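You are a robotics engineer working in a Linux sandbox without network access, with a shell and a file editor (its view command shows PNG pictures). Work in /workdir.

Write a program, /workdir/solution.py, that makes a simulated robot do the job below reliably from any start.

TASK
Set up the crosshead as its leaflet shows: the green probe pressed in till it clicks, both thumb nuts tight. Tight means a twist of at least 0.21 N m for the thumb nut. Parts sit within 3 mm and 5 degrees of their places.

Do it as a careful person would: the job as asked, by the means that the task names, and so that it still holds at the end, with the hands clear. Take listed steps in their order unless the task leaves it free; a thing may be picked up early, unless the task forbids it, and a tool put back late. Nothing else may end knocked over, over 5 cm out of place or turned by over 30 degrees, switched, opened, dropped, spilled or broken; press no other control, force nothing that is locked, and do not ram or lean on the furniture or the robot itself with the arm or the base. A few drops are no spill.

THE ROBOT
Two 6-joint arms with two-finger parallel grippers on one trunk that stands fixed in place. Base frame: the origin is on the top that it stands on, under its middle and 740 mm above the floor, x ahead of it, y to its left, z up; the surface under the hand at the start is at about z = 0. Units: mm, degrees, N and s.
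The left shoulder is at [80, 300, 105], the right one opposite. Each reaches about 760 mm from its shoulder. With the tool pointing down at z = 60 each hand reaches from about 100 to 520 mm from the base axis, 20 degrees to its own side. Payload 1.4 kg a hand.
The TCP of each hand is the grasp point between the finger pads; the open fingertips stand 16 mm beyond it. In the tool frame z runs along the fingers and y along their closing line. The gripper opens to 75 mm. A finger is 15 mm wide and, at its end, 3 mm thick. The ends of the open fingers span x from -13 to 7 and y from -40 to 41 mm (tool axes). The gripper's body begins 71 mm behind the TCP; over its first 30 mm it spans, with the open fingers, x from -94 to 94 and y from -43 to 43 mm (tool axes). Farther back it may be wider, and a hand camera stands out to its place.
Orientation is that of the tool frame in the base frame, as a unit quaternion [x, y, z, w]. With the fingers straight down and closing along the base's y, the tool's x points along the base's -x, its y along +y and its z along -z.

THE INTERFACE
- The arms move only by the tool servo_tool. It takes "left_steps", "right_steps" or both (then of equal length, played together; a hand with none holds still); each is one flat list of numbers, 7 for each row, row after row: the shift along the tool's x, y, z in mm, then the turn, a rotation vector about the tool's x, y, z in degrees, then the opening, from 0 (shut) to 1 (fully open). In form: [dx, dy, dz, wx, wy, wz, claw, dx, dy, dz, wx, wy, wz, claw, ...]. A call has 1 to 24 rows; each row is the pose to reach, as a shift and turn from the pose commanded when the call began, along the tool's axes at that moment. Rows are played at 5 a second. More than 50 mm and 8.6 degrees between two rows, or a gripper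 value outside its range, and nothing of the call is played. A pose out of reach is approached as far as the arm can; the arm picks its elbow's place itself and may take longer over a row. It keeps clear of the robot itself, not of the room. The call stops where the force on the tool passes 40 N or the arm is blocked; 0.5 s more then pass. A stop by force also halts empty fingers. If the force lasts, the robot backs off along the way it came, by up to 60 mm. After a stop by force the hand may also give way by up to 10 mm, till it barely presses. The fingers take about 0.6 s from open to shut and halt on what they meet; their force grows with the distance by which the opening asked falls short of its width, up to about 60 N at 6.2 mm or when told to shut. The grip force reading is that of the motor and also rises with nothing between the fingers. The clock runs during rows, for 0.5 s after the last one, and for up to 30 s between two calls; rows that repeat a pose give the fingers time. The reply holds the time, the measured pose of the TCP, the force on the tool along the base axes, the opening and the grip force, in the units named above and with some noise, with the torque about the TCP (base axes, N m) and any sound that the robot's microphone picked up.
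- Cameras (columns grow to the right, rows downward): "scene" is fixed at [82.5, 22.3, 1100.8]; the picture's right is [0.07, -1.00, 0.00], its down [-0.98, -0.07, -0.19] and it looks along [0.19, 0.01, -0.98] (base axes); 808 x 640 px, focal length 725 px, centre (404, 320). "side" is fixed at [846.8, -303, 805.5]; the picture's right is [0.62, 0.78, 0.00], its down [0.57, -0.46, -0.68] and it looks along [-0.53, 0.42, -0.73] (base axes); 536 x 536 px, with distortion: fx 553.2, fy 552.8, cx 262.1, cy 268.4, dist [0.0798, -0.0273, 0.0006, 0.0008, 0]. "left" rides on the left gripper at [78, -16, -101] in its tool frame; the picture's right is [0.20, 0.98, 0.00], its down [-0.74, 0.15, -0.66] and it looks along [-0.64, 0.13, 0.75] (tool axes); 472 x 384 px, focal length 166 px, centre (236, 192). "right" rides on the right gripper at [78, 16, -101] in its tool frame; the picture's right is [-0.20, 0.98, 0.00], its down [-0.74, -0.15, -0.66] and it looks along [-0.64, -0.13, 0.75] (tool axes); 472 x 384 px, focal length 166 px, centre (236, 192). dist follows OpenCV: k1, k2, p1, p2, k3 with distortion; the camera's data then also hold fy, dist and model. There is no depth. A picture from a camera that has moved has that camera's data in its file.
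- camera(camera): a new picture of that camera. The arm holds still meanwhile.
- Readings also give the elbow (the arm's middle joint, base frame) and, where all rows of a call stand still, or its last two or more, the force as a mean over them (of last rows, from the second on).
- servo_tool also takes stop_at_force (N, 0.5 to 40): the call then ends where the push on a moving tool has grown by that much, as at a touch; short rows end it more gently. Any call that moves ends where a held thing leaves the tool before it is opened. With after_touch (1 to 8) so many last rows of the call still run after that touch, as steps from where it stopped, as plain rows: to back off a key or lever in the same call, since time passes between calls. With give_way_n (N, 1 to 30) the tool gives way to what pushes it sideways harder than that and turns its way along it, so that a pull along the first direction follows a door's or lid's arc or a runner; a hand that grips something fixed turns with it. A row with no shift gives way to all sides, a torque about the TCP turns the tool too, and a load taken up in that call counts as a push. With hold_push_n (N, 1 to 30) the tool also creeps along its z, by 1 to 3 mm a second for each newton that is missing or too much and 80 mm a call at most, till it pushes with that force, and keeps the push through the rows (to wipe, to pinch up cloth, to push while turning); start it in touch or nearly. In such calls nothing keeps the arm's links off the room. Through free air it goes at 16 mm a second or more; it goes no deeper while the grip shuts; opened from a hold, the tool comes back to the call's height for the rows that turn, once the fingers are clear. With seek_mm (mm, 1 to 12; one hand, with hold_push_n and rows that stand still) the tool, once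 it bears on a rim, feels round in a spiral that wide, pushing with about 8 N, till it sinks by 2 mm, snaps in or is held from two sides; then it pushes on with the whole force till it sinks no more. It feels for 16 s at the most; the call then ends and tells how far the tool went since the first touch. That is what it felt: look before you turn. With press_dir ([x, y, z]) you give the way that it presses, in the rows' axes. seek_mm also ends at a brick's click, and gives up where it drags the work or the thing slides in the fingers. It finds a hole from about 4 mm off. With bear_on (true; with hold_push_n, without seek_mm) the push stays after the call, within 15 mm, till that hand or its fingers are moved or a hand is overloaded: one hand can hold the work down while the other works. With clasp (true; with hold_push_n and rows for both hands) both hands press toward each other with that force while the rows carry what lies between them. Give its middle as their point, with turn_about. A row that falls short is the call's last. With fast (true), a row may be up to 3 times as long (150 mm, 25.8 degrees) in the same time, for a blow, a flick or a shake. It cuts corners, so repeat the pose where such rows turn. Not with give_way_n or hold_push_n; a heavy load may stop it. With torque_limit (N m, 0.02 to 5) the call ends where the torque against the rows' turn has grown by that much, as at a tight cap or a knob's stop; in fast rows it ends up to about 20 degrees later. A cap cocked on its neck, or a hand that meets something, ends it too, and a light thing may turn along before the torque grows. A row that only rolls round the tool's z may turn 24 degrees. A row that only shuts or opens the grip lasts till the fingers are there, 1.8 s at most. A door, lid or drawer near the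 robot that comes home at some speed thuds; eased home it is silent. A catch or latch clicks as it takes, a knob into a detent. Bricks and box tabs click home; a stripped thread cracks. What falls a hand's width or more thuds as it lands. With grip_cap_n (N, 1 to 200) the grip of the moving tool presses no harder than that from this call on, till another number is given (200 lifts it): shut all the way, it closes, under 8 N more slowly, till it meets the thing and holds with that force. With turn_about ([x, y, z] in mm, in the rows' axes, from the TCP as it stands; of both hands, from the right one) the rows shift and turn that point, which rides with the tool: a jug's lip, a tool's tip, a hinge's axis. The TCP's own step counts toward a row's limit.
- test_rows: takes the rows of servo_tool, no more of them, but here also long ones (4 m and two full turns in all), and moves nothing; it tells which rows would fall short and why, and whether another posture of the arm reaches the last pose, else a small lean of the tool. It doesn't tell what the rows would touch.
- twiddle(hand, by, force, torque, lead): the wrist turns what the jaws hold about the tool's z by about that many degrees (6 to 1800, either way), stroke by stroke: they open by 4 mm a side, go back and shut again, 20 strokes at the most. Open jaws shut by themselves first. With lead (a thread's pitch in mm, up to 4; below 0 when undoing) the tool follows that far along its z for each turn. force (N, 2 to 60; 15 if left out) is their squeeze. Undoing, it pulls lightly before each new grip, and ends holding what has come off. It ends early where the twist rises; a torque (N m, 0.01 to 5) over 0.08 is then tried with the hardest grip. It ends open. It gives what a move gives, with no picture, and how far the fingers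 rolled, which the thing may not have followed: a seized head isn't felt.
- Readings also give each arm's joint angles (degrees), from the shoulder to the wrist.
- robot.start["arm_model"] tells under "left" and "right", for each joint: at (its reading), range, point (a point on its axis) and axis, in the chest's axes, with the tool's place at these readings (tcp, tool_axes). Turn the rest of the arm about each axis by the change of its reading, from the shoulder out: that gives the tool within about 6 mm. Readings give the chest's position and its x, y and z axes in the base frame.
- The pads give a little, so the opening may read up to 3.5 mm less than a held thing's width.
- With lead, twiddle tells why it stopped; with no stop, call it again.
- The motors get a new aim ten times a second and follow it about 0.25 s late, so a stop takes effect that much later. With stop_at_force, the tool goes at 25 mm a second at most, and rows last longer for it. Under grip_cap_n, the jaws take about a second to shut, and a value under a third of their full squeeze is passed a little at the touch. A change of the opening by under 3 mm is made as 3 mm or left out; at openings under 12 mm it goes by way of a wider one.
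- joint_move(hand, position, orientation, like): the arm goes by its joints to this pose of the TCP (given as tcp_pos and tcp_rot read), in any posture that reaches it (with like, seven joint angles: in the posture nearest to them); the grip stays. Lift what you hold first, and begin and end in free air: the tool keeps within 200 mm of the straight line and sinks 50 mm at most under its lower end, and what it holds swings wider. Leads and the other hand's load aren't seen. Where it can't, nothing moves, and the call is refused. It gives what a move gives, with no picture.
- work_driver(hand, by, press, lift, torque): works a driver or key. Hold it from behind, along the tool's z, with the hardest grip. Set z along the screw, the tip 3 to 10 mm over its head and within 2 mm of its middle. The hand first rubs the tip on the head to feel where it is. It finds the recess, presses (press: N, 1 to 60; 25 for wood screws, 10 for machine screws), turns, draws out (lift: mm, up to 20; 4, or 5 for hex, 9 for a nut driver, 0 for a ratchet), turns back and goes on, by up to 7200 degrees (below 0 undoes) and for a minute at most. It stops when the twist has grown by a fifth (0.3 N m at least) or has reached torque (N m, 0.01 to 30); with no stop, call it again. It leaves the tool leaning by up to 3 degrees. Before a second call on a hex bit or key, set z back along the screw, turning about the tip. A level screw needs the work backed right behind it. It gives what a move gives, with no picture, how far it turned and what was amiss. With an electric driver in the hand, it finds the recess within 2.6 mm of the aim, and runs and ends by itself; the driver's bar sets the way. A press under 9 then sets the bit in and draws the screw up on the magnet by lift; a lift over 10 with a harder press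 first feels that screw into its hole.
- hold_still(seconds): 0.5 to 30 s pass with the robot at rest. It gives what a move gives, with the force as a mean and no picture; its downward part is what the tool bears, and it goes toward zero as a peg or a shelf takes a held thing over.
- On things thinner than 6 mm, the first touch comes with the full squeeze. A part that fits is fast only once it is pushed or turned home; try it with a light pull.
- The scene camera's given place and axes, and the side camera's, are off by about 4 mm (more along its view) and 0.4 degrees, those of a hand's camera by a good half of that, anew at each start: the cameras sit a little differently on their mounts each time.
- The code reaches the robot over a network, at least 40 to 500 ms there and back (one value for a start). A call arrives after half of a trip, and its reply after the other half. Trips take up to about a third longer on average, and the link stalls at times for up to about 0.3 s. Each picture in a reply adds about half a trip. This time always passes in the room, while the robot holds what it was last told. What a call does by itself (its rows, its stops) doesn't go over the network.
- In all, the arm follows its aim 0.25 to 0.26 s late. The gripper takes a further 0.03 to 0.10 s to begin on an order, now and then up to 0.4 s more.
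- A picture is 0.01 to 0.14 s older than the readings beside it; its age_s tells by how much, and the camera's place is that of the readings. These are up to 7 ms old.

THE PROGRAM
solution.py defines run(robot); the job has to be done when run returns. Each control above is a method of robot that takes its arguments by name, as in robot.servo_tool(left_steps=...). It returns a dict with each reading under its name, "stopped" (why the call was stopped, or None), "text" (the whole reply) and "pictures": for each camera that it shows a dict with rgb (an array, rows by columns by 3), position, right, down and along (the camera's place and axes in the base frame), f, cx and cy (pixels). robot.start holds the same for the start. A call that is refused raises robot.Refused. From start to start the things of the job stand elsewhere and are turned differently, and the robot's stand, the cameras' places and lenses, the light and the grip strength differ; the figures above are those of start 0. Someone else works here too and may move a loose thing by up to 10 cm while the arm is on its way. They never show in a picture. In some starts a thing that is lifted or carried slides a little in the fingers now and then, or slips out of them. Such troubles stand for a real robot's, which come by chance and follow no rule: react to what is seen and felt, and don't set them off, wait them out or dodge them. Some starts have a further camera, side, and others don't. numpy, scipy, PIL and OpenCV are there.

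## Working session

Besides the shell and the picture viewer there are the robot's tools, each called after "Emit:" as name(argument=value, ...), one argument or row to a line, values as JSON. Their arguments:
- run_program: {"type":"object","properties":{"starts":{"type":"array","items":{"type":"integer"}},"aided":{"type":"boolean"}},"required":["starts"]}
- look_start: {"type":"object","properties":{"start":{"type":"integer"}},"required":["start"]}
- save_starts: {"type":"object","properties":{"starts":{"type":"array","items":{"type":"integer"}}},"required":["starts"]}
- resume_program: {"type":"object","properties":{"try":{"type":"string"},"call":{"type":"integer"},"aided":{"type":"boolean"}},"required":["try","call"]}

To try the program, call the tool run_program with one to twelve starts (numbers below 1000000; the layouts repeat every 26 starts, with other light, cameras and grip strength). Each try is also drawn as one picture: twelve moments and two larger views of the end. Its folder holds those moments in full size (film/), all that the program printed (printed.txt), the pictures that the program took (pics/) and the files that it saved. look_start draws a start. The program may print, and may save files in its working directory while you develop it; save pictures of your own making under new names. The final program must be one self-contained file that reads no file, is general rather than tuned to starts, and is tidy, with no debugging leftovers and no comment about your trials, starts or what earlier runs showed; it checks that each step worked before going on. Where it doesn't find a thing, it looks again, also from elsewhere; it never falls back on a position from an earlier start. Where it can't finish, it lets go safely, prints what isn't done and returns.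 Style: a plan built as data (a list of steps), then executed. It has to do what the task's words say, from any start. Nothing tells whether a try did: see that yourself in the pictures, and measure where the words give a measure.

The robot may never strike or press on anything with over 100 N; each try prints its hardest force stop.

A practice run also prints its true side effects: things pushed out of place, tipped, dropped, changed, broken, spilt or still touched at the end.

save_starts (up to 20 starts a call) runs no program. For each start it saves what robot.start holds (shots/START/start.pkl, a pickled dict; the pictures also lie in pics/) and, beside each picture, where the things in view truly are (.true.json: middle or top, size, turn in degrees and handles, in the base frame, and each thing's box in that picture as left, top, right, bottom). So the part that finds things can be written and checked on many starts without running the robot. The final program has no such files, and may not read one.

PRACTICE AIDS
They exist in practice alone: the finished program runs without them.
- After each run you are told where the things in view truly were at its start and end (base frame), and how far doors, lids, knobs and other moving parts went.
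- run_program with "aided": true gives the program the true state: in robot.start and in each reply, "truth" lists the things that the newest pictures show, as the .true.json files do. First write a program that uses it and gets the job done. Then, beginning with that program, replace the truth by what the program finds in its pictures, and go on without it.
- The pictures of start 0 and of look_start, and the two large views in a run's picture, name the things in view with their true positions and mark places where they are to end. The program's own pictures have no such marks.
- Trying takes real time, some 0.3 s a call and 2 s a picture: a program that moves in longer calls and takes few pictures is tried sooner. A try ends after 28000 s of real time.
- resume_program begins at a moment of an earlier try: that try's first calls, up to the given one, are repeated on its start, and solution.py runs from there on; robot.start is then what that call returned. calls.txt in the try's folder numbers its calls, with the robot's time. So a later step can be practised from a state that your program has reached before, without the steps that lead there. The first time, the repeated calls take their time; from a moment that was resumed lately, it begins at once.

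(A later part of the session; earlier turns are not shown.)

```bash
cd /workdir; sed -n 1,320p src/i_job.py
```

```text
# ---------------------------------------------------------------- the job

PARKED = np.array([0.0, -15, 57, -30, 90, 0])  # upright over the base, out of the other arm's way
FOLDED = [np.array([swing, -35, 88, 84, 90, 0.0]) for swing in (-75, -140, 0)]  # close over the base, hiding little
PART_COUNTS = {"heater": 4, "collar": 2, "nut": 2}
EASY = 14.0         # the cost up to which a hold is taken without a closer search
RAKE_LENGTH = 36.0


class Job:
    """What is known of the table, and the steps that can be done on it."""

    def __init__(self, robot):
        self.robot = robot
        self.arms = [Arm(robot, side) for side in ("left", "right")]
        self.things = [Thing("post", POST, np.eye(4), True)]
        self.things += [Thing("base", ARM_BASE, flat(*arm.chain.base[:2]), True) for arm in self.arms]
        self.block, self.table, self.doubts = None, None, []
        self.seated, self.turned, self.drag = {}, {}, {}

    def known(self, *kinds):
        return [t for t in self.things if t.kind in kinds]

    def loose(self, kind):
        """The parts of a kind that are left to fit; one that sticks on the block goes before the others."""
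        parts = [t for t in self.known(kind) if not t.fixed]
        return [t for t in parts if t.place[2] > 30] or parts

    def others(self, *things):
        return [t for t in self.things if t not in things]

    def solids(self, *things):
        """What may stand between a hand camera and these things."""
        return [(t.shape, t.T) for t in self.known(*SHAPES, "block", "rack") if t not in things]

    def doubted(self, thing):
        """How often a close look has failed to find such a thing in this place."""
        return sum(t.kind == thing.kind and lying(t.T) == lying(thing.T) and norm(t.place - thing.place) < 25
                   for t in self.doubts)

    # ------------------------------------------------------------ keeping the arms out of the way

    def unfold(self):
        """Lifts both hands from where they start, swinging aside first if the leaflet is in the way."""
        view, maps = self.overview(self.robot.start["pictures"]["scene"])
        leaflets = [Thing("leaflet", LEAFLET, T) for score, T in spot(view, maps, LEAFLET_LOOK, 1) if score > 0.85]
        for arm in self.arms:
            starts = [np.r_[arm.q[0] + swing, arm.q[1:]] for swing in (0, 7, -7)]
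            ways = [[q, np.r_[q[0], -20, q[2:]], np.r_[q[0], FOLDED[0][1:]], FOLDED[0]] for q in starts]
            gaps = [clearance(arm.spheres(np.linspace(*way[:2], 20), OPENING), leaflets).min() for way in ways]
            dbg("unfold", gaps)
            arm.sweep(ways[np.minimum(gaps, 8).argmax()])

    def park(self, arm, posture=PARKED):
        if np.abs(arm.q - posture).max() > 4:
            arm.sweep(route(arm, posture, self.others(arm.held)))

    def clear_way(self, worker=None):
        for arm in self.arms:
            if arm is not worker:
                self.park(arm)

    # ------------------------------------------------------------ looking over the table

    def picture(self, camera):
        return self.robot.camera(camera=camera)["pictures"][camera]

    def colours(self, view):
        covered = []
        for arm in self.arms:
            shoulder, elbow, _, _ = arm.chain.links(arm.q)
            covered += [*arm.spheres(arm.q, arm.opening), *((*p, 50) for p in np.linspace(shoulder, elbow, 6))]
        return colour_maps(view, covered)

    def overview(self, picture, align=False):
        """The view of a fixed camera and its colour maps; `align` corrects the camera's place by the block."""
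        view = View(picture, camera_pose(picture))
        if align:
            T = self.block.T
            fit = search_shape(view, BLOCK, T, np.array([20, 20, 5, 0, 0, 1]), shifts(T, 30, 2), reaches=(4, 3, 2, 1.5))
            view.T = (T @ inverse(fit.T) if fit.agreement > 0.5 else np.eye(4)) @ view.T
        return view, self.colours(view)

    def overviews(self):
        """Views of the table from the fixed cameras with the arms here and there, and how far each is trusted."""
        for posture in FOLDED:
            for arm in self.arms:
                self.park(arm, posture)
            view, maps = self.overview(self.picture("scene"))
            if posture is FOLDED[0]:
                self.table = view, maps["table"].copy()
            yield view, maps, 1.0
            if "side" in self.robot.start["pictures"] and self.block and posture is FOLDED[1]:
                yield *self.overview(self.picture("side"), align=True), 0.65

    def close_views(self):
        """Views of the table from the hands' cameras."""
        for arm in self.arms:
            self.clear_way(arm)
            for reach, headings in ((400, range(-80, 81, 32)), (200, range(80, -81, -40))):
                for heading in np.array(headings, float):
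                    place = arm.chain.base * (1, 1, 0) + about(2, heading) @ (reach, 0, 160)
                    q = arm.posture(pose(tool_turn(reach / 20, heading), place))
                    if arm.chain.slack(q) < 2 or norm((place - self.block.place)[:2]) > 420:
                        continue
                    if min(clearance(arm.spheres(q, OPENING), self.things), arm.chain.self_gap(q)) > 25:
                        arm.sweep(route(arm, q, self.things))
                        view = arm.look()
                        yield view, self.colours(view), 0.8

    def find_fixtures(self):
        """Finds the block, the probe's rack and the leaflet."""
        for view, maps, _ in self.overviews():
            for _, T in spot(view, maps, BLOCK_LOOK, 1) if self.block is None else ():
                fits = [fit_shape(view, BLOCK, T @ flat(0, 0, yaw), np.array([5, 5, 0, 0, 0, 4]), reaches=(4, 3, 2, 1.5))
                        for yaw in (0, 90, 180, 270)]
                darkness = [sample(maps["hole"], view.project(carry(f.T, (*PROBE_HOLE, TOP)))[None])[0] for f in fits]
                dbg("block", [f.agreement for f in fits], darkness)
                fit = fits[int(np.argmax([f.agreement + 0.2 * dark for f, dark in zip(fits, darkness)]))]
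                if fit.agreement > 0.5:
                    self.block = Thing("block", BLOCK, fit.T, True)
                    self.things.append(self.block)
            for look, shape in ((RACK_LOOK, RACK), (LEAFLET_LOOK, LEAFLET)):
                for score, T in spot(view, maps, look, 1) if not self.known(look.kind) else ():
                    dbg(look.kind, score, T[:2, 3], bearing(T[:, 0]))
                    self.things += [Thing(look.kind, shape, T, True)] * int(score > 0.55)
            if len(self.known("block", "rack", "leaflet")) == 3:
                break
        if self.block is None:
            raise Trouble("the crosshead's block is not in sight")

    def candidates(self, view, maps, kinds):
        """What may be loose parts in a view, as (score, thing)."""
        furniture = self.known("block", "leaflet", "base", "post")
        for thing in furniture:
            blank(view, maps, thing)
        return [(score * 0.5 ** self.doubted(part), part) for score, part in spot_parts(view, maps, kinds, self.solids())
                if min(norm((part.place - arm.chain.base)[:2]) for arm in self.arms) < 850
                and min(t.shape.distance(carry(inverse(t.T), part.place + 5 * UP)) for t in furniture) > 10]

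    def gather(self, views, found, kept):
        """Takes in view after view; after each it notes the likeliest parts so far and yields their scores."""
        missing = {kind: PART_COUNTS.get(kind, 1) - sum(t.kind == kind for t in kept) for kind in SHAPES}
        for view, maps, trust in views:
            self.things, chosen = kept, {}
            found += [(score * trust, part) for score, part in self.candidates(view, maps, [k for k in SHAPES if missing[k]])]
            for score, part in sorted(found, key=lambda f: -f[0]):
                wanted = sum(t.kind == part.kind for t in chosen) < missing[part.kind]
                if score > 0.3 and wanted and not any(overlap(t, part) for t in chosen):
                    chosen[part] = score
            self.things = kept + list(chosen)
            dbg("found", len(chosen), "of", sum(missing.values()), *[(t.kind, round(float(s), 2), t.place[:2].round().tolist()) for t, s in chosen.items()])
            yield [*chosen.values()] + [0.0] * (sum(missing.values()) - len(chosen))

    def find_parts(self, needed=None):
        """Looks for the loose parts anew, from one place after another while some are missing or doubtful.

        The hands go searching only for the kind that is needed now.
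        """
        found, kept = [], [t for t in self.things if t.fixed or t.place[2] > 30]
        for count, scores in enumerate(self.gather(self.overviews(), found, kept)):
            if min(scores, default=1) > 0.55 - 0.07 * count:
                break
        if needed and not self.loose(needed):
            for _ in self.gather(self.close_views(), found, kept):
                if self.loose(needed):
                    break

    # ------------------------------------------------------------ looking closely

    def travel(self, arm, T):
        arm.sweep(route(arm, arm.posture(T), self.others(arm.held)))

    def locate(self, arm, view, thing, span):
        """Fits a thing's edges to a hand camera's view, searching `span` mm round its known place."""
        hiders = self.solids(thing, arm.held)
        hiders += [(arm.held.shape, arm.pose @ arm.grip)] if arm.held else []
        step = max(norm(view.T[:3, 3] - carry(thing.T, thing.shape.middle)) / view.focal[0], span / 24)
        yaws = (-4, 0, 4) if span > 10 and not is_round(thing) else (0,)
        if thing is self.block:
            spread, plane = np.array([span] * 3 + [span / 6] * 2 + [4]), view.T
        else:
            spread, plane = np.array([span, span, min(span, 8), 1, 1, 4]), np.eye(4)
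        fit = search_shape(view, thing.shape, thing.T, spread, shifts(thing.T, span, step, yaws, plane), others=hiders,
                           pivot=level(thing.T), reaches=(4, 3, 2, 1.5, 1.5) if span > 30 else (3, 2, 1.5, 1.5))
        dbg_fit("locate " + thing.kind, view, thing.shape, fit, hiders)
        return fit

    def viewpoints(self, arm, point, distances):
        """Safe postures from which the hand camera sees a point."""
        R = tool_turn(np.array([5.0, 20, 35, 50])[:, None], np.arange(0, 360, 20.0)).reshape(-1, 1, 3, 3)
        aims = lattice((15, 70), (-35, 35), distances)
        q = arm.posture(pose(R, point - (R @ aims[..., None])[..., 0])).reshape(-1, 6)
        q = q[(arm.chain.slack(q) > 6) & (arm.chain.self_gap(q) > 25)]
        return q[clearance(arm.spheres(q, OPENING) + (0, 0, 0, arm.doubt), self.things) > 32]

    def calibrate(self, side):
        """Learns how an arm truly moves from views of the block."""
        arm, top = next(arm for arm in self.arms if arm.side == side), carry(self.block.T, TOP * UP)
        self.clear_way(arm)
        visited, mounted = [arm.posture(T) for T in arm.failures], False
        for _ in range(9):
            options = self.viewpoints(arm, top, (130, 180))
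            if len(options) < 12:
                options = self.viewpoints(arm, top, (130, 180, 230, 280, 330))
            if not len(options) or len(arm.sightings) >= 6:
                break
            apart = norm((options[:, None] - (visited or [np.median(options, 0)])) * (2, 1.5, 1, 1, 1, 0.5), axis=-1).min(1)
            visited.append(options[apart.argmax() if visited else apart.argmin()])
            arm.sweep(route(arm, visited[-1], self.things))
            view = arm.look()
            mounted = mounted or arm.find_mount(view)
            for span in (15, 40) if arm.sightings else (40, 70, 110):
                fit = self.locate(arm, view, self.block, span)
                if fit.agreement > 0.55:
                    arm.calibrate(view, self.block, fit)
                    dbg("calibrated", arm.side, mounted, arm.offsets, 100 * (arm.gains - 1), untwist(arm.stand), arm.mount[:3, 3])
                    break
        if len(arm.sightings) < 3:
            raise Trouble(f"the {side} hand's camera does not find the block")

    def see_block(self, arm, learn=True):
        """A view from the hand, and where the block stands for this arm in this posture."""
        view = arm.look()
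        fit = self.locate(arm, view, self.block, 6)
        if fit.agreement > 0.5 and learn:
            arm.calibrate(view, self.block, fit)
            fit = self.locate(arm, view, self.block, 3)
        return view, fit.T if fit.agreement > 0.5 else self.block.T

    def sight(self, arm, thing, landmark, span):
        """Looks at a loose part and notes where it stands."""
        view = arm.look()
        fit = self.locate(arm, view, thing, span)
        if fit.agreement < 0.5:
            self.things.remove(thing)
            self.doubts.append(thing)
            raise Trouble(f"the {thing.kind} is not where it was seen")
        seen = inverse(view.T) @ fit.T
        arm.calibrate(view, landmark, fit)
        spread = np.array([10, 10, 0.3, 0, 0, 0 if is_round(thing) else 6])
        fit = fit_shape(view, thing.shape, thing.T, spread, level(thing.T), view.T @ seen, self.solids(thing))
        dbg("sighted", thing.kind, (view.T @ seen)[:3, 3], fit.T[:3, 3], fit.agreement)
        thing.T = raised(fit.T, thing.place[2] - fit.T[2, 3])

    def in_sight(self, arm, q, thing):
        """Whether the hand's camera has a free view of a thing, for many postures."""
        cameras, top = arm.forward(q) @ arm.mount, thing.place + 15 * UP
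        x, y, z = (inverse(cameras) @ np.r_[thing.place, 1]).T[:3]
        rays = top + np.linspace(0.1, 1, 15)[:, None] * (cameras[:, None, :3, 3] - top)
        free = clearance(np.concatenate([rays, 0 * rays[..., :1]], -1), self.known("leaflet", "block")) > 3
        return (y > -0.9 * z) & (np.abs(x) < z) & (free | (thing.place[2] > 30)), y < -0.25 * z

    def close_in(self, arm, thing, aim, opening, rise):
        """Brings the hand over a part, looking from a little way off and from there; aim() is its pose at the part."""
        self.clear_way(arm)
        landmark, span = Thing(thing.kind, thing.shape, level(thing.T)), 45 if self.doubted(thing) else 26
        arm.opening = OPENING
        offsets = [radius * side + up * UP for up in (95, 75, 55) for radius in (70, 40) for side in spokes(8)]
        postures = arm.posture(pose(p=np.array(offsets)) @ aim())
        postures = postures[(arm.chain.slack(postures) > 3) & (arm.chain.self_gap(postures) > 25)]
        free, off_fingers = self.in_sight(arm, postures, thing)
        for q in postures[free & off_fingers & (clearance(arm.spheres(postures, OPENING), self.things) > 22)][:1]:
            arm.sweep(route(arm, q, self.things))
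            self.sight(arm, thing, landmark, span)
            span = 7
        arm.opening = min(opening, OPENING)
        self.travel(arm, raised(aim(), rise))
        if span > 7 or self.in_sight(arm, arm.q[None], thing)[0].all():
            self.sight(arm, thing, landmark, span)

    def check_grip(self, arm, view, floor=None):
        """Sees how the part lies in the fingers; `floor` is the height that its foot rests on, if it does."""
        T, shape, ray = arm.pose @ arm.grip, arm.held.shape, unit(arm.foot - view.T[:3, 3])
        view.hiders, others = [(Jaws(GRIPS[arm.held.kind][0] + 3), arm.pose)], self.solids(arm.held)
        pivot, spread = pose(T[:3, :3], carry(arm.pose, (TIP - 3) * UP)), np.array([2.5, 0.7, 1, 0.5, 0.7, 0.5])
        if floor is not None and ray[2] < -0.3:
            pivot = T = shifted(T, ray * np.clip((floor - arm.foot[2]) / ray[2], -6, 6))
            spread = np.array([3, 0.7, 0.1, 0.5, 1, 0.5])
        fit = search_shape(view, shape, T, spread, shifts(T, 3.2, 0.8), pivot=pivot, others=others)
        dbg_fit("grip " + arm.held.kind, view, shape, fit, others)
        if fit.agreement < 0.6 and floor is None:
            slides = np.array([pivot @ twist((x, 0, z, 0, turn, 0)) @ inverse(pivot) @ T
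                               for x, z, turn in lattice(range(-8, 9), range(-9, 10), range(-24, 25, 4))])
            slid = search_shape(view, shape, T, np.array([4, 1, 4, 1, 10, 1]), slides, tries=5, pivot=pivot, others=others)
            dbg_fit("slid " + arm.held.kind, view, shape, slid, others)
            fit = slid if slid.agreement > max(fit.agreement + 0.22, 0.65) else fit
        arm.grip = inverse(arm.pose) @ (fit.T if fit.agreement > 0.45 else T)

    def inspect(self, arm, seat, expected):
        """How high over its seat the part shows; None if it does not show."""
        view, block = self.see_block(arm, learn=False)
        shape, frame, hiders = SHAPES[seat.kind], seat.frame(block), self.solids(self.seated[seat])
        fits = [fit_shape(view, shape, raised(frame, height), np.array([0.4, 0.4, 1.5, 0.3, 0.3, 0.5]), others=hiders)
                for height in np.arange(expected % 3, seat.entry + 3, 3.0)]
        heights = np.array([fit.T[2, 3] - frame[2, 3] for fit in fits])
        best = np.argmax([fit.agreement for fit in fits] - 0.12 * (np.abs(heights - expected) > 3))
        dbg_fit("inspect " + seat.kind, view, shape, fits[best], hiders)
        dbg("verified", seat.kind, fits[best].agreement, fits[best].count, heights[best] - expected, [f.agreement for f in fits])
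        return heights[best] if fits[best].agreement > 0.5 else None

    # ------------------------------------------------------------ choosing holds

    def best_hold(self, things, seat, fine):
        """The best way to take one of some like parts and, if a seat is given, to bring it there."""
        kind, step, options = things[0].kind, 5.0 if fine else 10.0, []
        loose, flat_out = fine and not (seat and kind == "plate"), not seat and any(lying(t.T) for t in things)
        width, (holds, awkward) = GRIPS[kind][0], grips(kind, fine, loose, flat_out)
        banks = BANKS if fine and not seat and kind != "probe" else (0,)
        for arm in self.arms:
            puts = [Site(arm, stances(Thing(kind, SHAPES[kind], raised(seat.frame(self.block.T), seat.rest)), step), holds,
                         width + 8, seat.rise - seat.rest, self.others(*things * (len(things) == 1)))] if seat else []
            for thing in things:
                take = Site(arm, stances(thing, step, banks), holds, width + 16, lift_height(thing), self.others(thing))
                options.append((arm, thing, [take, *puts]))
        for _ in range(60):
            totals = np.array([awkward + sum(site.costs.min(1) for site in sites) for _, _, sites in options])
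            best, grip = np.unravel_index(totals.argmin(), totals.shape)
            if np.isinf(totals[best, grip]):
                break
```

```bash
cd /workdir; sed -n 321,620p src/i_job.py
```

```text
            arm, thing, sites = options[best]
            stands = [site.stance(grip) for site in sites]
            if all(stand is not None for stand in stands):
                return Hold(totals[best, grip], arm, thing, holds[grip], *stands)
        return None

    def choose(self, things, seat=None):
        hold = self.best_hold(things, seat, fine=False)
        return hold if hold and hold.cost < EASY else self.best_hold(things, seat, fine=True)

    def free_places(self, thing):
        """Bare places on the table; the roomy ones near the block come first."""
        places = lattice(range(130, 560, 30), range(-540, 541, 30), [0])
        view, bare = self.table
        ring = places[:, None] + circles(0, 0, thing.shape.radius, thing.shape.radius + 20)
        places = places[sample(bare, view.project(ring)).min(1) > 0.6]
        room = np.min([t.shape.distance(carry(inverse(t.T), places + 5 * UP)) for t in self.others(thing)], 0)
        room -= thing.shape.radius
        order = np.argsort(norm(places - self.block.place, axis=1) - 3 * np.minimum(room, 80))
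        return places[order[room[order] > 25]]

    # ------------------------------------------------------------ taking and placing

    def take(self, hold):
        arm, thing = hold.arm, hold.thing
        width, rise = GRIPS[thing.kind][0], lift_height(thing)
        dbg("hold", thing.kind, arm.side, hold.cost, "tilt", round(np.degrees(np.arctan2(hold.grip[0, 2], -hold.grip[2, 2]))), carry(hold.grip, TIP * UP), *[round(bearing(s[:, 1]) - 90) for s in (hold.take, hold.put) if s is not None], "bank", hold.take[2, 1])
        stance = inverse(thing.T) @ hold.take
        self.close_in(arm, thing, lambda: holding(thing.T @ stance, hold.grip), width + 16, rise)
        T = holding(thing.T @ stance, hold.grip)
        arm.settle(raised(T, rise - 6), tolerance=1.5)
        arm.line(raised(T, 4), 6)
        arm.settle(T, tolerance=1)
        dbg("at grasp", untwist(inverse(T) @ arm.pose), arm.force)
        arm.set_opening(0, grip_cap_n=200)
        dbg("shut", arm.width, arm.reply[arm.side + "_finger_force"], untwist(inverse(T) @ arm.pose), arm.force)
        if not width - 4.5 < arm.width < width + 1.5:
            raise Trouble(f"the fingers missed the {thing.kind}")
        grip = inverse(arm.pose) @ thing.T @ stance
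        arm.held, arm.grip = thing, shifted(grip, (0, -carry(grip, GRIPS[thing.kind][1] * UP)[1], 0))
        arm.line(raised(arm.pose, rise), 8)
        self.check_grip(arm, arm.look())

    def let_go(self, arm, kind, rise):
        arm.held = None
        arm.set_opening(GRIPS[kind][0] + 8)
        arm.withdraw(rise)

    def set_down(self, arm, seat=None):
        """Stands the held part on a free place, if a seat is given on one from where it goes there with ease."""
        thing, rise = arm.held, lift_height(arm.held)
        places = thing.place[None] if thing.kind == "probe" else self.free_places(thing)
        places = places[norm(places - arm.chain.base, axis=1) < 690][:60]
        rests = (STANDING, LYING, LYING @ flat(0, 0, 180)) if thing.kind == "heater" else (STANDING,)
        rests = (pose(about(2, np.arange(0, 360, 20.0)))[:, None] @ rests).reshape(-1, 1, 4, 4)
        for leans in (np.zeros((1, 3)), lattice(BANKS[:3], BANKS, [0])):
            ways = rests @ pose(Rotation.from_rotvec(leans, degrees=True).as_matrix())
            stands = pose(p=places[:, None, None]) @ ways
            costs = rate(arm, stands @ inverse(arm.grip), GRIPS[thing.kind][0] + 8, rise, self.others(thing))
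            costs += norm(leans, axis=1) / 2
            if np.isfinite(costs.min()):
                break
        options, rated = stands[costs < costs.min() + 4], []
        for T in (T for T in options[::len(options) // 30 + 1] if arm.reaches(T @ inverse(arm.grip))):
            thing.T = at_rest(T)
            onward = seat and self.best_hold([thing], seat, fine=False)
            rated.append((onward.cost if onward else 99 * bool(seat), len(rated), T))
            if rated[-1][0] < 9:
                break
        if not rated:
            raise Trouble(f"no place to set the {thing.kind} down")
        T = min(rated)[2]
        dbg("set down", T[:3, 3], bearing(T[:, 0]), [r[0] for r in rated])
        self.travel(arm, raised(T, rise) @ inverse(arm.grip))
        self.check_grip(arm, arm.look())
        arm.settle(raised(T, rise - 8) @ inverse(arm.grip), arm.grip[:3, 3])
        arm.line(raised(T, 4) @ inverse(arm.grip), 6)
        arm.line(raised(T, -3) @ inverse(arm.grip), 2, free=False)
        arm.bear(carry(arm.pose, TIP * UP) * (1, 1, 0), 1.5)
        thing.T = at_rest(shifted(T, (arm.foot - T[:3, 3]) * (1, 1, 0)))
        self.let_go(arm, thing.kind, rise)

    def rake(self, thing):
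        """Draws a part that no hand can take toward an arm, with the shut fingertips behind it."""
        others, radius, options = self.others(thing), thing.shape.radius, []
        tilts, rolls = np.arange(35, 68, 2.5)[:, None, None], np.array([-90.0, -75, -60, 60, 75, 90])
        for arm, slant in itertools.product(self.arms, (0, 15, -15, 30, -30)):
            heading = bearing(thing.place - arm.chain.base) + slant
            pull = -about(2, heading)[:, 0]
            R = (tool_turn(tilts, heading + np.arange(-30, 31, 5.0)[:, None]) @ about(2, rolls)).reshape(-1, 3, 3)
            track = thing.place * (1, 1, 0) + np.linspace(0, RAKE_LENGTH, 3)[:, None] * pull
            tools = pose(R, (track - (radius + 5) * pull + 8 * UP)[:, None] - R @ (TIP * UP))
            costs, apart = rate(arm, tools, 0, 22, others), 3 - np.einsum("aij,bij->ab", R, R)
            before, after = costs[[0, 2], None] + np.where(apart < 0.1, 60 * apart, np.inf)
            totals = before.min(1) + costs[1] + after.min(1)
            middle = totals.argmin()
            way = tools[range(3), (before[middle].argmin(), middle, after[middle].argmin())]
            if clearance(np.c_[track + (radius + 1) * UP, [radius] * 3], others) > 0:
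                options.append((totals[middle] + abs(slant) / 10, arm, inverse(thing.T) @ way))
        cost, arm, way = min(options, key=lambda o: o[0], default=(np.inf,) * 3)
        if np.isinf(cost):
            raise Trouble(f"the {thing.kind} is out of reach")
        dbg("rake", arm.side, cost, *(thing.T @ way)[:, :3, 2], (thing.T @ way)[0, :3, 1], [o[0] for o in options])
        rise = max(thing.shape.height + 8, 22)
        self.close_in(arm, thing, lambda: thing.T @ way[0], 20, rise)
        arm.set_opening(0, grip_cap_n=10)
        arm.settle(raised(thing.T @ way[0], rise - 6), tolerance=1.5)
        for T in thing.T @ way:
            arm.line(T, 3, free=False)
            dbg("raking", untwist(inverse(T) @ arm.pose), arm.load(arm.pose[:3, 3]))
        arm.withdraw(rise + 5)
        self.find_parts(thing.kind)

    def reach_for(self, seat):
        """The hold by which a part goes to its seat. A part that has none is first brought to a better place."""
        for _ in range(6):
            things = self.loose(seat.kind)
            if not things:
                raise Trouble(f"no {seat.kind} is in sight")
            direct = self.choose(things, seat)
            if direct and (direct.cost < 1.5 * EASY or seat.kind == "probe"):
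                return direct
            relay = self.choose(things)
            if direct and (not relay or direct.cost < relay.cost + 12):
                return direct
            if relay:
                self.take(relay)
                self.set_down(relay.arm, seat)
            else:
                self.rake(things[0])
        raise Trouble(f"no way to bring the {seat.kind} to its seat")

    def fit(self, seat):
        """Takes a part, sets it in its seat and sees that it sits there."""
        hold = self.reach_for(seat)
        arm, thing, dropped = hold.arm, hold.thing, False
        self.take(hold)
        try:
            Insertion(self, seat, hold).run()
        except Trouble:
            dropped = arm.held is None and norm(arm.foot - seat.frame(self.block.T)[:3, 3]) < seat.rise + 15
            if not dropped:
                raise
        thing.T, self.seated[seat] = raised(seat.frame(self.block.T), seat.rest), thing
        self.let_go(arm, seat.kind, seat.rise - seat.rest + 5)
        height = self.inspect(arm, seat, seat.rest)
        if height is None and dropped:
            self.things.remove(self.seated.pop(seat))
            raise Trouble(f"the {seat.kind} fell off the block")
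        if height is not None and height > seat.rest + 3.5:
            self.seated.pop(seat).T = raised(seat.frame(self.block.T), height)
            raise Trouble(f"the {seat.kind} stands too high")
        thing.fixed = True

    def pushing(self, seat):
        """The arm, and its tool's pose in the seat's frame, that push a part's top straight down with shut fingertips."""
        frame, options = seat.frame(self.block.T), []
        top = carry(frame, SHAPES[seat.kind].height * UP)
        for arm in self.arms:
            R = tool_turn(np.arange(-5, 36, 5.0)[:, None], bearing(top - arm.chain.base))
            R = (R @ about(2, np.arange(-115, 116, 5.0))).reshape(-1, 3, 3)
            lowest_point = TIP * UP - (5, 2.5, 0) * np.tanh(R[:, 2] / 0.2)
            tools = pose(R, top - np.einsum("nij,nj->ni", R, lowest_point))
            costs = rate(arm, tools, 0, 30, self.others(self.seated[seat])) + 12 * norm(R[:, :2, 2], axis=1)
            costs += np.maximum(12 - arm.chain.slack(arm.posture(tools)), 0)
            costs += np.nan_to_num(np.maximum(10 - arm.chain.self_gap(arm.posture(raised(tools, -60))), 0) / 2, nan=20)
            options.append((costs.min(), arm, inverse(frame) @ tools[costs.argmin()]))
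        cost, arm, tool = min(options, key=lambda o: o[0])
        if np.isinf(cost):
            raise Trouble(f"no hand gets at the {seat.kind}'s top")
        dbg("pushing", arm.side, cost, arm.posture(frame @ tool), (frame @ tool)[:3, 2])
        return arm, tool

    def press(self, seat):
        """Presses a part home, harder and harder till it clicks."""
        if not any(arm.sounds & CLICKS for arm in self.arms):
            arm, tool = self.pushing(seat)
            self.clear_way(arm)
            arm.set_opening(30)
            self.travel(arm, raised(seat.frame(self.block.T) @ tool, seat.rest + 20))
            frame = raised(seat.frame(self.see_block(arm)[1]), seat.rest)
            arm.set_opening(0, grip_cap_n=30)
            arm.settle(raised(frame @ tool, 4))
            arm.line(raised(frame @ tool, -3), 2, free=False)
            top = carry(frame, SHAPES[seat.kind].height * UP)
            for force in (*range(6, 32, 4), *range(33, 52, 3)):
                if arm.sounds & CLICKS or arm.bear(top, force):
                    break
                dbg("pressed", force, carry(arm.pose, TIP * UP) - top, arm.load(top), arm.force)
            if not arm.guessing:
                arm.bear(top, 1)
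            arm.withdraw(25)
            arm.set_opening(50)
            height = self.inspect(arm, seat, 0)
            if not arm.sounds & CLICKS and (height is None or height > 2):
                raise Trouble(f"the {seat.kind} does not click")
        self.seated[seat].T = seat.frame(self.block.T)

    # ------------------------------------------------------------ turning the nuts

    def strokes(self, seat):
        """The arm, the tilt and the headings, clockwise, of the longest stroke that turns a nut."""
        place, tilts, found = seat.frame(self.block.T)[:3, 3] - NUT_GRIP * UP, np.arange(-10, 46, 5.0), []
        for arm in self.arms:
            headings = bearing(place - arm.chain.base) + np.arange(110, -111, -5.0)
            costs = rate(arm, grasp("nut", place, tilts[:, None], headings), 46, 4, self.others(self.seated[seat]))
            for tilt, row in zip(tilts, costs):
                for able, run in itertools.groupby(zip(row < 12, headings), key=lambda pair: pair[0]):
                    run = [heading for _, heading in run]
                    found += [(min(5 * len(run), 165) - 2 * abs(tilt), arm, tilt, run)] * int(able and len(run) > 6)
        if not found:
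            raise Trouble("no way to turn the nut")
        _, arm, tilt, run = max(found, key=lambda f: f[0])
        spare = max(len(run) - 33, 0) // 2
        return arm, tilt, run[spare], run[-1 - spare]

    def straddle(self, seat):
        """Sets open fingers round a nut."""
        arm, tilt, first, last = self.strokes(seat)
        dbg("strokes", arm.side, tilt, first, last)
        self.clear_way(arm)
        arm.opening, middle = 46, (first + last) / 2
        above = raised(grasp("nut", seat.frame(self.block.T)[:3, 3], tilt + np.arange(0, 25, 5.0), middle), 23)
        self.travel(arm, above[np.argmax(arm.chain.slack(arm.posture(above)) > 3)])
        place = seat.frame(self.see_block(arm)[1])[:3, 3] - NUT_GRIP * UP
        arm.line(grasp("nut", place, tilt, middle), 6)
        return Wrench(arm, place, tilt, first, last)

    def run_down(self, seat):
        """Screws a nut down till it almost touches, so that the plate stays level."""
        wrench, needed = self.straddle(seat), (seat.rest - 0.5) / PITCH * 360
        while (left := needed - self.turned.get(seat, 0)) > 10:
            wrench.regrip(20)
            self.turned[seat] = self.turned.get(seat, 0) + max(wrench.turn(left, 14), 10)
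            self.drag.setdefault(seat, []).append(wrench.twist)
            dbg("stroke", self.turned[seat], wrench.arm.width, wrench.twist, wrench.arm.reply[wrench.arm.side + "_wrist_torque"][2])
        self.seated[seat].T = seat.frame(self.block.T)
        wrench.leave()
        if (height := self.inspect(wrench.arm, seat, 0) or 0) > 4:
            self.turned[seat] = (seat.rest - height) / PITCH * 360
            raise Trouble("the nut has not run down")

    def tighten(self, seat):
        """Turns a nut on till it holds the full twist without giving way."""
        wrench, drag = self.straddle(seat), np.clip(np.median(self.drag[seat]), 0.05, 0.2)
        for _ in range(20):
            if wrench.tighten(drag):
                return wrench.leave()
        raise Trouble("the nut does not come tight")

    # ------------------------------------------------------------ running the plan

    def free_hands(self, seat=None):
        """Sets down what a hand still holds, and draws the open hands up from the work."""
        for arm in self.arms:
            if arm.pose[2, 3] > 270 and not arm.held:
                continue
            arm.failures.append(arm.pose)
            if arm.held and arm.width > GRIPS[arm.held.kind][0] - 6:
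                arm.withdraw(45)
                self.set_down(arm, seat)
            else:
                arm.held = None
                arm.set_opening(arm.width + 14)
                arm.withdraw(40)

    def perform(self, step):
        """Does a step; after trouble it frees the hands, looks again and tries anew. Returns what stood in the way."""
        seat, trouble = next((a for a in step.arguments if isinstance(a, Seat)), None), None
        for _ in range(7):
            try:
                if trouble and self.block:
                    self.free_hands(seat)
                    self.find_parts(seat.kind if seat and seat not in self.seated else None)
                step.action(self, *step.arguments)
                return None
            except (Trouble, self.robot.Refused) as error:
                dbg("TROUBLE", error)
                trouble = str(error)
        return trouble

    def withdraw(self):
        """Leaves the table with empty hands, as far as that can be done safely."""
        for action in (self.free_hands, self.clear_way):
            with contextlib.suppress(Trouble, self.robot.Refused):
                action()
```

```bash
cd /workdir; ls tmp/c2_* | wc -l; cat dev/t41.py; cat dev/t40.py; cat dev/lib.py; cat dev/build.py; ls dev; nproc
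```

```text
104
"""candidates with colour score and agreement -> tmp/c2_<s>.pkl"""
from lib import *
from calstudy import NAME
from x1 import blockT
from t19 import covered, alltruth
import sys
for s in map(int,sys.argv[1:]):
    S=start(s); out={}; B=blockT(s%26); cov=covered(S); leaf=pickle.load(open(f'/workdir/tmp/leaf{s%26}.pkl','rb'))
    for cam in ('scene','side'):
        P=S['pictures'][cam]; v=View(P,camera_pose(P)); maps=colour_maps(v,cov)
        f=search_shape(v,BLOCK,B,np.array([20,20,5,0,0,1]),shifts(B,30,2),reaches=(4,3,2,1.5))
        if f.agreement>.5: v.T=B@inverse(f.T)@v.T
        things=[Thing('block',BLOCK,B),Thing('base',ARM_BASE,flat(60,300)),Thing('base',ARM_BASE,flat(60,-300)),Thing('post',POST,np.eye(4))]
        c=[T for sc,T in spot(v,maps,LEAFLET_LOOK,1)] if cam=='scene' else c
        if c: things.append(Thing('leaflet',LEAFLET,c[0]))
        for t in things: blank(v,maps,t)
        hid=[(RACK,B@flat(145,-218)),(BLOCK,B)]; found=[]
        for look in LOOKS:
            shape, spread = SHAPES[look.kind], np.array([3, 3, 0, 0, 0, 5 * (len(look.yaws) > 1)])
            for score, T in spot(v, maps, look,12):
                fit = fit_shape(v, shape, T, spread, pose(p=T[:3, 3]), others=hid)
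                if min(t.shape.distance(carry(inverse(t.T), fit.T[:3,3] + 5 * UP)) for t in things) > 10 and min(norm(fit.T[:2,3]-(60,y)) for y in (300,-300))<850:
                    found.append((look.kind,score,fit.agreement,fit.count,fit.T))
        vis=[t for t in alltruth(s) if t['name'] in NAME and v.inside(v.project(np.array(t['centre'],float)),14) and (to_segment(cov[:,:3],np.array(t['centre'],float),v.T[:3,3])-cov[:,3]).min()>20
             and not v.hidden(np.array([t['centre']],float),[(x.shape,x.T) for x in things]+[(RACK,B@flat(145,-218))]*(t['name']!='heat probe'),12)[0]]
        out[cam]=(f.agreement,found,vis,v.T,c)
    pickle.dump(out,open(f'/workdir/tmp/c2_{s}.pkl','wb'))
from lib import *
def pic(run,n):
    fn=f'/workdir/runs/{run}/pics/{n}'; P=json.load(open(fn+'.json')); P['rgb']=cv2.imread(fn+'.png')[:,:,::-1].copy(); return P
if __name__=='__main__':
  for run,k,n,al in (('032_start13',13,'336_scene',False),('032_start18',12,'310_side',True),('032_start18',12,'306_scene',False)):
    job=loadstate(run,k)
    for a in job.arms: a.q=FOLDED[1 if al else 0]
    view,maps=job.overview(pic(run,n),al)
    for t in job.known("block", "leaflet", "base", "post"): blank(view,maps,t)
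    for look in (LOOKS[5],LOOKS[-1]):
        for sc,T in spot(view,maps,look):
            shape, spread = SHAPES[look.kind], np.array([3, 3, 0, 0, 0, 5 * (len(look.yaws) > 1)])
            fit = fit_shape(view, shape, T, spread, pose(p=T[:3, 3]), others=job.solids())
            print(run,n,'lying' if lying(T) else 'stand','%.2f'%sc,T[:3,3],T[:2,2],'agree %.2f'%fit.agreement,fit.count,view.project(T[:3,3]))
import glob as _g, sys as _s
_s.path.insert(0,'/workdir/dev')
for _f in sorted(_g.glob('/workdir/src/*.py')): exec(compile(open(_f).read(),_f,'exec'))
def dbg(*a): pass
def dbg_fit(*a): pass
import pickle, json, os, glob, time
from sheet import sheet
from x1 import truth, start, loadlog, loadpics
np.set_printoptions(precision=2,suppress=True,linewidth=200)
def overlay(view,items,centre=None,half=40,k=5):
    """items: (shape,T,colour)"""
    c=view.project(carry(items[0][1],UP*items[0][0].height/2)) if centre is None else centre
    M=np.array([[k,0,k*(half-c[0])],[0,k,k*(half-c[1])]],float)
    im=cv2.warpAffine((255*(np.clip(view.rgb,0,255)/255)**.75).astype(np.uint8)[:,:,::-1].copy(),M,(int(2*half*k),int(2*half*k)),flags=cv2.INTER_CUBIC)
    for sh,T,col in items:
        o=Outline(view,sh,T,[(a,b) for a,b,_ in items if b is not T])
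        if len(o.points):
            for p in o.at(T)[0]@M[:,:2].T+M[:,2]: cv2.circle(im,tuple(np.round(p*4).astype(int)),5,col,-1,cv2.LINE_AA,2)
    return im
def loadstate(run,k,s=None):
    import re
    s=int(re.search(r'start(\d+)',run).group(1)) if s is None else s
    import types
    class R: pass
    try: R.start=start(s)
    except Exception: R.start=None
    R.Refused=Exception
    R.test_rows=staticmethod(lambda **k:{'text':''})
    d=dict(SHAPES,BLOCK=BLOCK,RACK=RACK,POST=POST,LEAFLET=LEAFLET,ARM_BASE=ARM_BASE,robot=R,reply=R.start,table=None)
    G=globals()
    class U(pickle.Unpickler):
        def persistent_load(s,k): return d[k]
        def find_class(s,m,n): return G[n] if n in G and n in('Job','Arm','Thing','Chain','Sighting','Seat','Shape','Hold','Step') else super().find_class(m,n)
    return U(open(f'/workdir/runs/{run}/state_{k}.pkl','rb')).load()[0]
def picture_of(run,f,_c={}):
    if run not in _c:
        _c[run]=[(fn,json.load(open(fn))) for fn in sorted(glob.glob(run+'/pics/*[t].json')) if 'true' not in fn]
    c=[(fn,P) for fn,P in _c[run] if norm(np.array(P['position'])-f['given'])<1e-3]
    if not c: return None
    fn,P=c[0]; P=dict(P,rgb=cv2.imread(fn[:-4]+'png')[:,:,::-1].copy())
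    return View(P,f['cam'],[(Jaws(f['width']),f['tool'])])
"""build.py [final | extra.py]"""
import glob,sys,re
src='\n\n\n'.join(open(f).read().strip('\n') for f in sorted(glob.glob('/workdir/src/*.py')))+'\n'
a=sys.argv[1] if len(sys.argv)>1 else ''
if a=='final': src=re.sub(r'(?m)^ *dbg(_fit)?\(.*\n','',src)
else: src="import os; os.environ['OMP_NUM_THREADS']=os.environ['OPENBLAS_NUM_THREADS']='1'\n"+src+'\n\n'+open('/workdir/dev/hooks.py').read()+(open(a).read() if a else '')
open('/workdir/solution.py','w').write(src); compile(src,'s','exec'); print(len(src.splitlines()),'lines')
__pycache__
build.py
cal2.py
cal3.py
cal4.py
calstudy.py
e1.py
e2.py
e3.py
e4.py
e5.py
ed.py
fake.py
fit2.py
fit3.py
fitparts.py
hooks.py
lg.sh
lib.py
sheet.py
t1.py
t10.py
t11.py
t12.py
t13.py
t14.py
t15.py
t16.py
t17.py
t18.py
t19.py
t2.py
t20.py
t21.py
t22.py
t23.py
t24.py
t25.py
t26.py
t27.py
t28.py
t29.py
t3.py
t30.py
t31.py
t32.py
t33.py
t34.py
t35.py
t36.py
t37.py
t38.py
t39.py
t4.py
t40.py
t41.py
t5.py
t6.py
t7.py
t8.py
t9.py
tr.sh
tw.py
x0.py
x1.py
x2.py
zoom.py
2
```

```bash
cd /workdir/dev; cat hooks.py; cat lg.sh tr.sh; cat t19.py | head -30; cat x1.py | head -60; grep -n "NAME" calstudy.py | head -3
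```

```text
import time as _t, pickle as _pk, traceback as _tb
np.set_printoptions(precision=2,suppress=True,linewidth=220)
_LOG=open('log.txt','w',buffering=1); _N=[0,0,0.]; _T0=_t.time(); _FITS=[]
def _f(a):
    if isinstance(a,(float,np.floating)): return '%.2f'%a
    if isinstance(a,list): return '['+' '.join(_f(x) for x in a)+']'
    return str(a)
def dbg(*a): _LOG.write('%d t%.0f '%(_N[0],_N[2])+' '.join(_f(x) for x in a)+'\n')
def dbg_fit(tag,view,shape,fit,others):
    _N[1]+=1; dbg('#%d'%_N[1],tag,'agree %.2f n %d'%(fit.agreement,fit.count))
    c=view.project(carry(fit.T,shape.middle+(UP*0 if shape is not BLOCK else UP*0))); d=norm(view.T[:3,3]-carry(fit.T,shape.middle)); half=float(np.clip(1.3*shape.reach*view.focal[0]/d,28,130)); k=160/half
    M=np.array([[k,0,k*(half-c[0])],[0,k,k*(half-c[1])]],float)
    im=cv2.warpAffine((255*(np.clip(view.rgb,0,255)/255)**.8).astype(np.uint8)[:,:,::-1].copy(),M,(320,320),flags=cv2.INTER_CUBIC)
    o=Outline(view,shape,fit.T,others)
    if len(o.points):
        for p in o.at(fit.T)[0]@M[:,:2].T+M[:,2]: cv2.circle(im,tuple(np.round(p*4).astype(int)),4,(0,0,255),-1,cv2.LINE_AA,2)
    cv2.putText(im,'%s %.2f'%(tag,fit.agreement),(3,314),0,.5,(0,255,255),1); cv2.imwrite('f%03d.jpg'%_N[1],im,[cv2.IMWRITE_JPEG_QUALITY,92])
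    _FITS.append(dict(truth=_TR.get('now'),given=view.given,i=_N[1],call=_N[0],tag=tag,cam=view.T.copy(),T=fit.T.copy(),tool=view.hiders[0][1] if view.hiders else None,width=2*view.hiders[0][0].half if view.hiders else None,agree=fit.agreement))
_TR={}
_KEYS={'stopped','text','pictures','truth'}
class _Robot:
    def __init__(s,r): s._r=r; s.start=r.start; s.Refused=r.Refused
    def __getattr__(s,n):
        f=getattr(s._r,n)
        def g(**k):
            r=f(**k); _N[0]+=1; _N[2]=r.get('clock',_N[2])
            if r.get('stopped'): dbg('STOPPED',r['stopped'])
            for key in r:
                if key not in _KEYS and key not in s.start and not any(w in key for w in ('mean force','joints allow','taken','stopped in','stops so far')) and n!='test_rows': dbg('KEY',n,key,str(r[key])[:200])
            if 'truth' in r and r.get('pictures'):
                _TR['now']=r['truth']
                for t in r['truth']:
                    old=[o for o in _TR.setdefault(t['name'],[]) if norm(np.subtract(o[:3],t['centre']))<2.5 and abs(o[3]-t['tilt'])<3]
                    if not old:
                        _TR[t['name']].append([*t['centre'],t['tilt']])
                        if _N[0]>3: dbg('TRUTH',t['name'],np.array(t['centre']),t['tilt'])
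            return r
        return g
import sys as _sys, types as _ty
def _named(robot): return dict(SHAPES,BLOCK=BLOCK,RACK=RACK,POST=POST,LEAFLET=LEAFLET,ARM_BASE=ARM_BASE,robot=robot)
def _mod(): m=_ty.ModuleType(__name__); m.__dict__.update(globals()); _sys.modules[__name__]=m
def _dump(job,name):
    _mod(); ids={id(v):k for k,v in _named(job.robot).items()}
    ids.update({id(a.reply):'reply' for a in job.arms})
    if job.table: ids[id(job.table)]='table'
    class P(_pk.Pickler):
        def persistent_id(s,o): return ids.get(id(o))
    P(open('state_%s.pkl'%name,'wb')).dump((job,_N[0])); dbg('STATE',name,'call',_N[0])
def _load(robot,path):
    _mod(); d=_named(robot); d['reply']=robot.start; d['table']=None
    class U(_pk.Unpickler):
        def persistent_load(s,k): return d[k]
    job,_N[0]=U(open(path,'rb')).load(); return job
_perform=Job.perform
def _perf(job,step):
    _dump(job,[i for i,x in enumerate(PLAN) if x is step][0]); return _perform(job,step)
Job.perform=_perf
_run=run
def run(robot):
    try: globals().get('devrun',_run)(_Robot(robot))
    except Exception: dbg(_tb.format_exc()); print(_tb.format_exc()[-400:])
    finally: _pk.dump(_FITS,open('fits.pkl','wb')); dbg('END real %.0f'%(_t.time()-_T0))
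_vinit=View.__init__
def _vi(s,p,*a): _vinit(s,p,*a); s.given=np.array(p['position'])
View.__init__=_vi
_cal=Arm.calibrate
def _c(arm,*a): _cal(arm,*a); arm.sightings[-1].lag=arm.aim-arm.q; arm.sightings[-1].held=arm.held and arm.held.kind
Arm.calibrate=_c
#!/bin/bash
# lg.sh [run] : compact log
r=${1:-$(ls -d /workdir/runs/*|tail -1)}; [ -d "$r" ] || r=$(ls -d /workdir/runs/$1*|tail -1)
grep -v -E " (found|calibrated) |stops so far|^left_|^right_|changed by as much" $r/log.txt | sed -E 's/ +/ /g; s/\[ /[/g; s/Step\(kind=//' | cut -c1-${W:-220}
#!/bin/bash
# tr.sh run : troubles with hold lines before
W=${W:-150} /workdir/dev/lg.sh $1 | grep -E " hold |TROUBLE|set down|STOPPED|KEY|rake|pushing|strokes" | awk '/ hold /{h=$0;next}{if(h!=""){print h;h=""};print}'
"""survey candidates for starts -> tmp/cand_<s>.pkl"""
from lib import *
from calstudy import NAME
from x1 import blockT
import sys
def covered(S):
    out=[]
    for h in ('left','right'):
        class R: start=S
        a=Arm(R,h); out.append(a.spheres(a.q,75)); sh,el,wr,_=a.chain.links(a.q); out.append([(*(sh+u*(el-sh)),50) for u in np.linspace(0,1,6)])
    return np.vstack(out)
def alltruth(s):
    tr={}
    for k in range(4): tr.update({(t['name'],tuple(t['centre'])):t for t in truth(s%26+26*k)})
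    return list(tr.values())
if __name__=='__main__':
  for s in map(int,sys.argv[1:]):
    S=start(s); out={}; B=blockT(s%26); cov=covered(S)
    for cam in ('scene','side'):
        P=S['pictures'][cam]; v=View(P,camera_pose(P)); maps=colour_maps(v,cov)
        f=search_shape(v,BLOCK,B,np.array([20,20,5,0,0,1]),shifts(B,30,2),reaches=(4,3,2,1.5))
        if f.agreement>.5: v.T=B@inverse(f.T)@v.T
        things=[Thing('block',BLOCK,B),Thing('base',ARM_BASE,flat(60,300)),Thing('base',ARM_BASE,flat(60,-300))]
        c=[T for sc,T in spot(v,maps,LEAFLET_LOOK,30) if abs((bearing(T[:,0])-bearing(B[:,0])+180)%360-180)<5] if cam=='scene' else c
        if c: things.append(Thing('leaflet',LEAFLET,c[0]))
        for t in things: blank(v,maps,t)
        found=spot_parts(v,maps,SHAPES,[(RACK,B@flat(145,-218))])
        vis=[t for t in alltruth(s) if t['name'] in NAME and v.inside(v.project(np.array(t['centre'],float)),14) and (to_segment(cov[:,:3],np.array(t['centre'],float),v.T[:3,3])-cov[:,3]).min()>20
             and not v.hidden(np.array([t['centre']],float),[(x.shape,x.T) for x in things]+[(RACK,B@flat(145,-218))]*(t['name']!='heat probe'),12)[0]]
        for sc,t in found:
from x0 import *
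import glob
from sheet import sheet
np.set_printoptions(precision=2,suppress=True,linewidth=200)
def camT(P):
    R=np.array([P['right'],P['down'],P['along']],float).T; u,_,v=np.linalg.svd(R); return pose(u@v,P['position'])
def proj(P,X,T=None):
    T=camT(P) if T is None else T
    v=(np.asarray(X,float)-T[:3,3])@T[:3,:3]; x,y=v[...,0]/v[...,2],v[...,1]/v[...,2]
    if P.get('dist') is not None:
        k1,k2,p1,p2,k3=P['dist']; r=x*x+y*y; g=1+r*(k1+r*(k2+r*k3))
        x,y=x*g+2*p1*x*y+p2*(r+2*x*x),y*g+p1*(r+2*y*y)+2*p2*x*y
    return np.stack([P['cx']-.5+P['f']*x,P['cy']-.5+P.get('fy',P['f'])*y],-1)
def sample(img,uv,interp=cv2.INTER_CUBIC):
    uv=uv.astype(np.float32); return cv2.remap(img,uv[...,0],uv[...,1],interp)
def truth(s):
    T={}
    for f in glob.glob(f'/workdir/shots/{s}/pics/*.true.json'):
        for t in json.load(open(f))['things']: T[(t['name'],tuple(t['centre']))]=t
    return list(T.values())
def start(s): return pickle.load(open(f'/workdir/shots/{s}/start.pkl','rb'))
def blockT(s):
    pr=[t for t in truth(s) if t['name']=='heat probe'][0]; R=Rz(pr['yaw']+90)
    return pose(R,np.r_[pr['centre'][:2],0]+R@[-145,130,0])
def loadlog(run):
    out=[]
    for e in pickle.load(open(f'{run}/log.pkl','rb')):
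        for c,P in e['reply'].get('pictures',{}).items(): out.append(dict(P,name=c,last=e['last'],n=e['n'],cmd=e['cmd'],truth=e['reply'].get('truth')))
    return out
def loadpics(run):
    out=[]
    for f in sorted(glob.glob(f'{run}/pics/*[tde].json')):
        if 'true' in f: continue
        P=json.load(open(f)); P['rgb']=cv2.imread(f[:-4]+'png')[:,:,::-1].copy(); P['name']=f[:-5].split('_')[-1]; P['id']=os.path.basename(f)[:-5]; out.append(P)
    return out
def facing(P,p,half=45,px=300,T=None):
    T=camT(P) if T is None else T
    d=np.array(p)-T[:3,3]; d/=np.linalg.norm(d); r=np.cross(d,[0,0,1]); r/=np.linalg.norm(r); dn=np.cross(d,r)
    g=(np.arange(px)-px/2+.5)*2*half/px
    return sample(P['rgb'][:,:,::-1].copy(),proj(P,p+g[None,:,None]*r+g[:,None,None]*dn,T))
2:NAME={'flow sleeve':'sleeve','brass guider':'guider','melt ring':'ring','die carrier':'carrier','nosed die':'die','thrust collar':'collar','cartridge heater':'heater','thumb nut':'nut','clamp plate':'plate','heat probe':'probe'}
17:                if t['name'] not in NAME or t['name']=='heat probe': continue
20:                g=np.arange(-24,24.1,1.5); G=np.array([shifted(T,(x,y,z)) for x in g for y in g for z in (0,)]); sh=SHAPES[NAME[t['name']]]
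```

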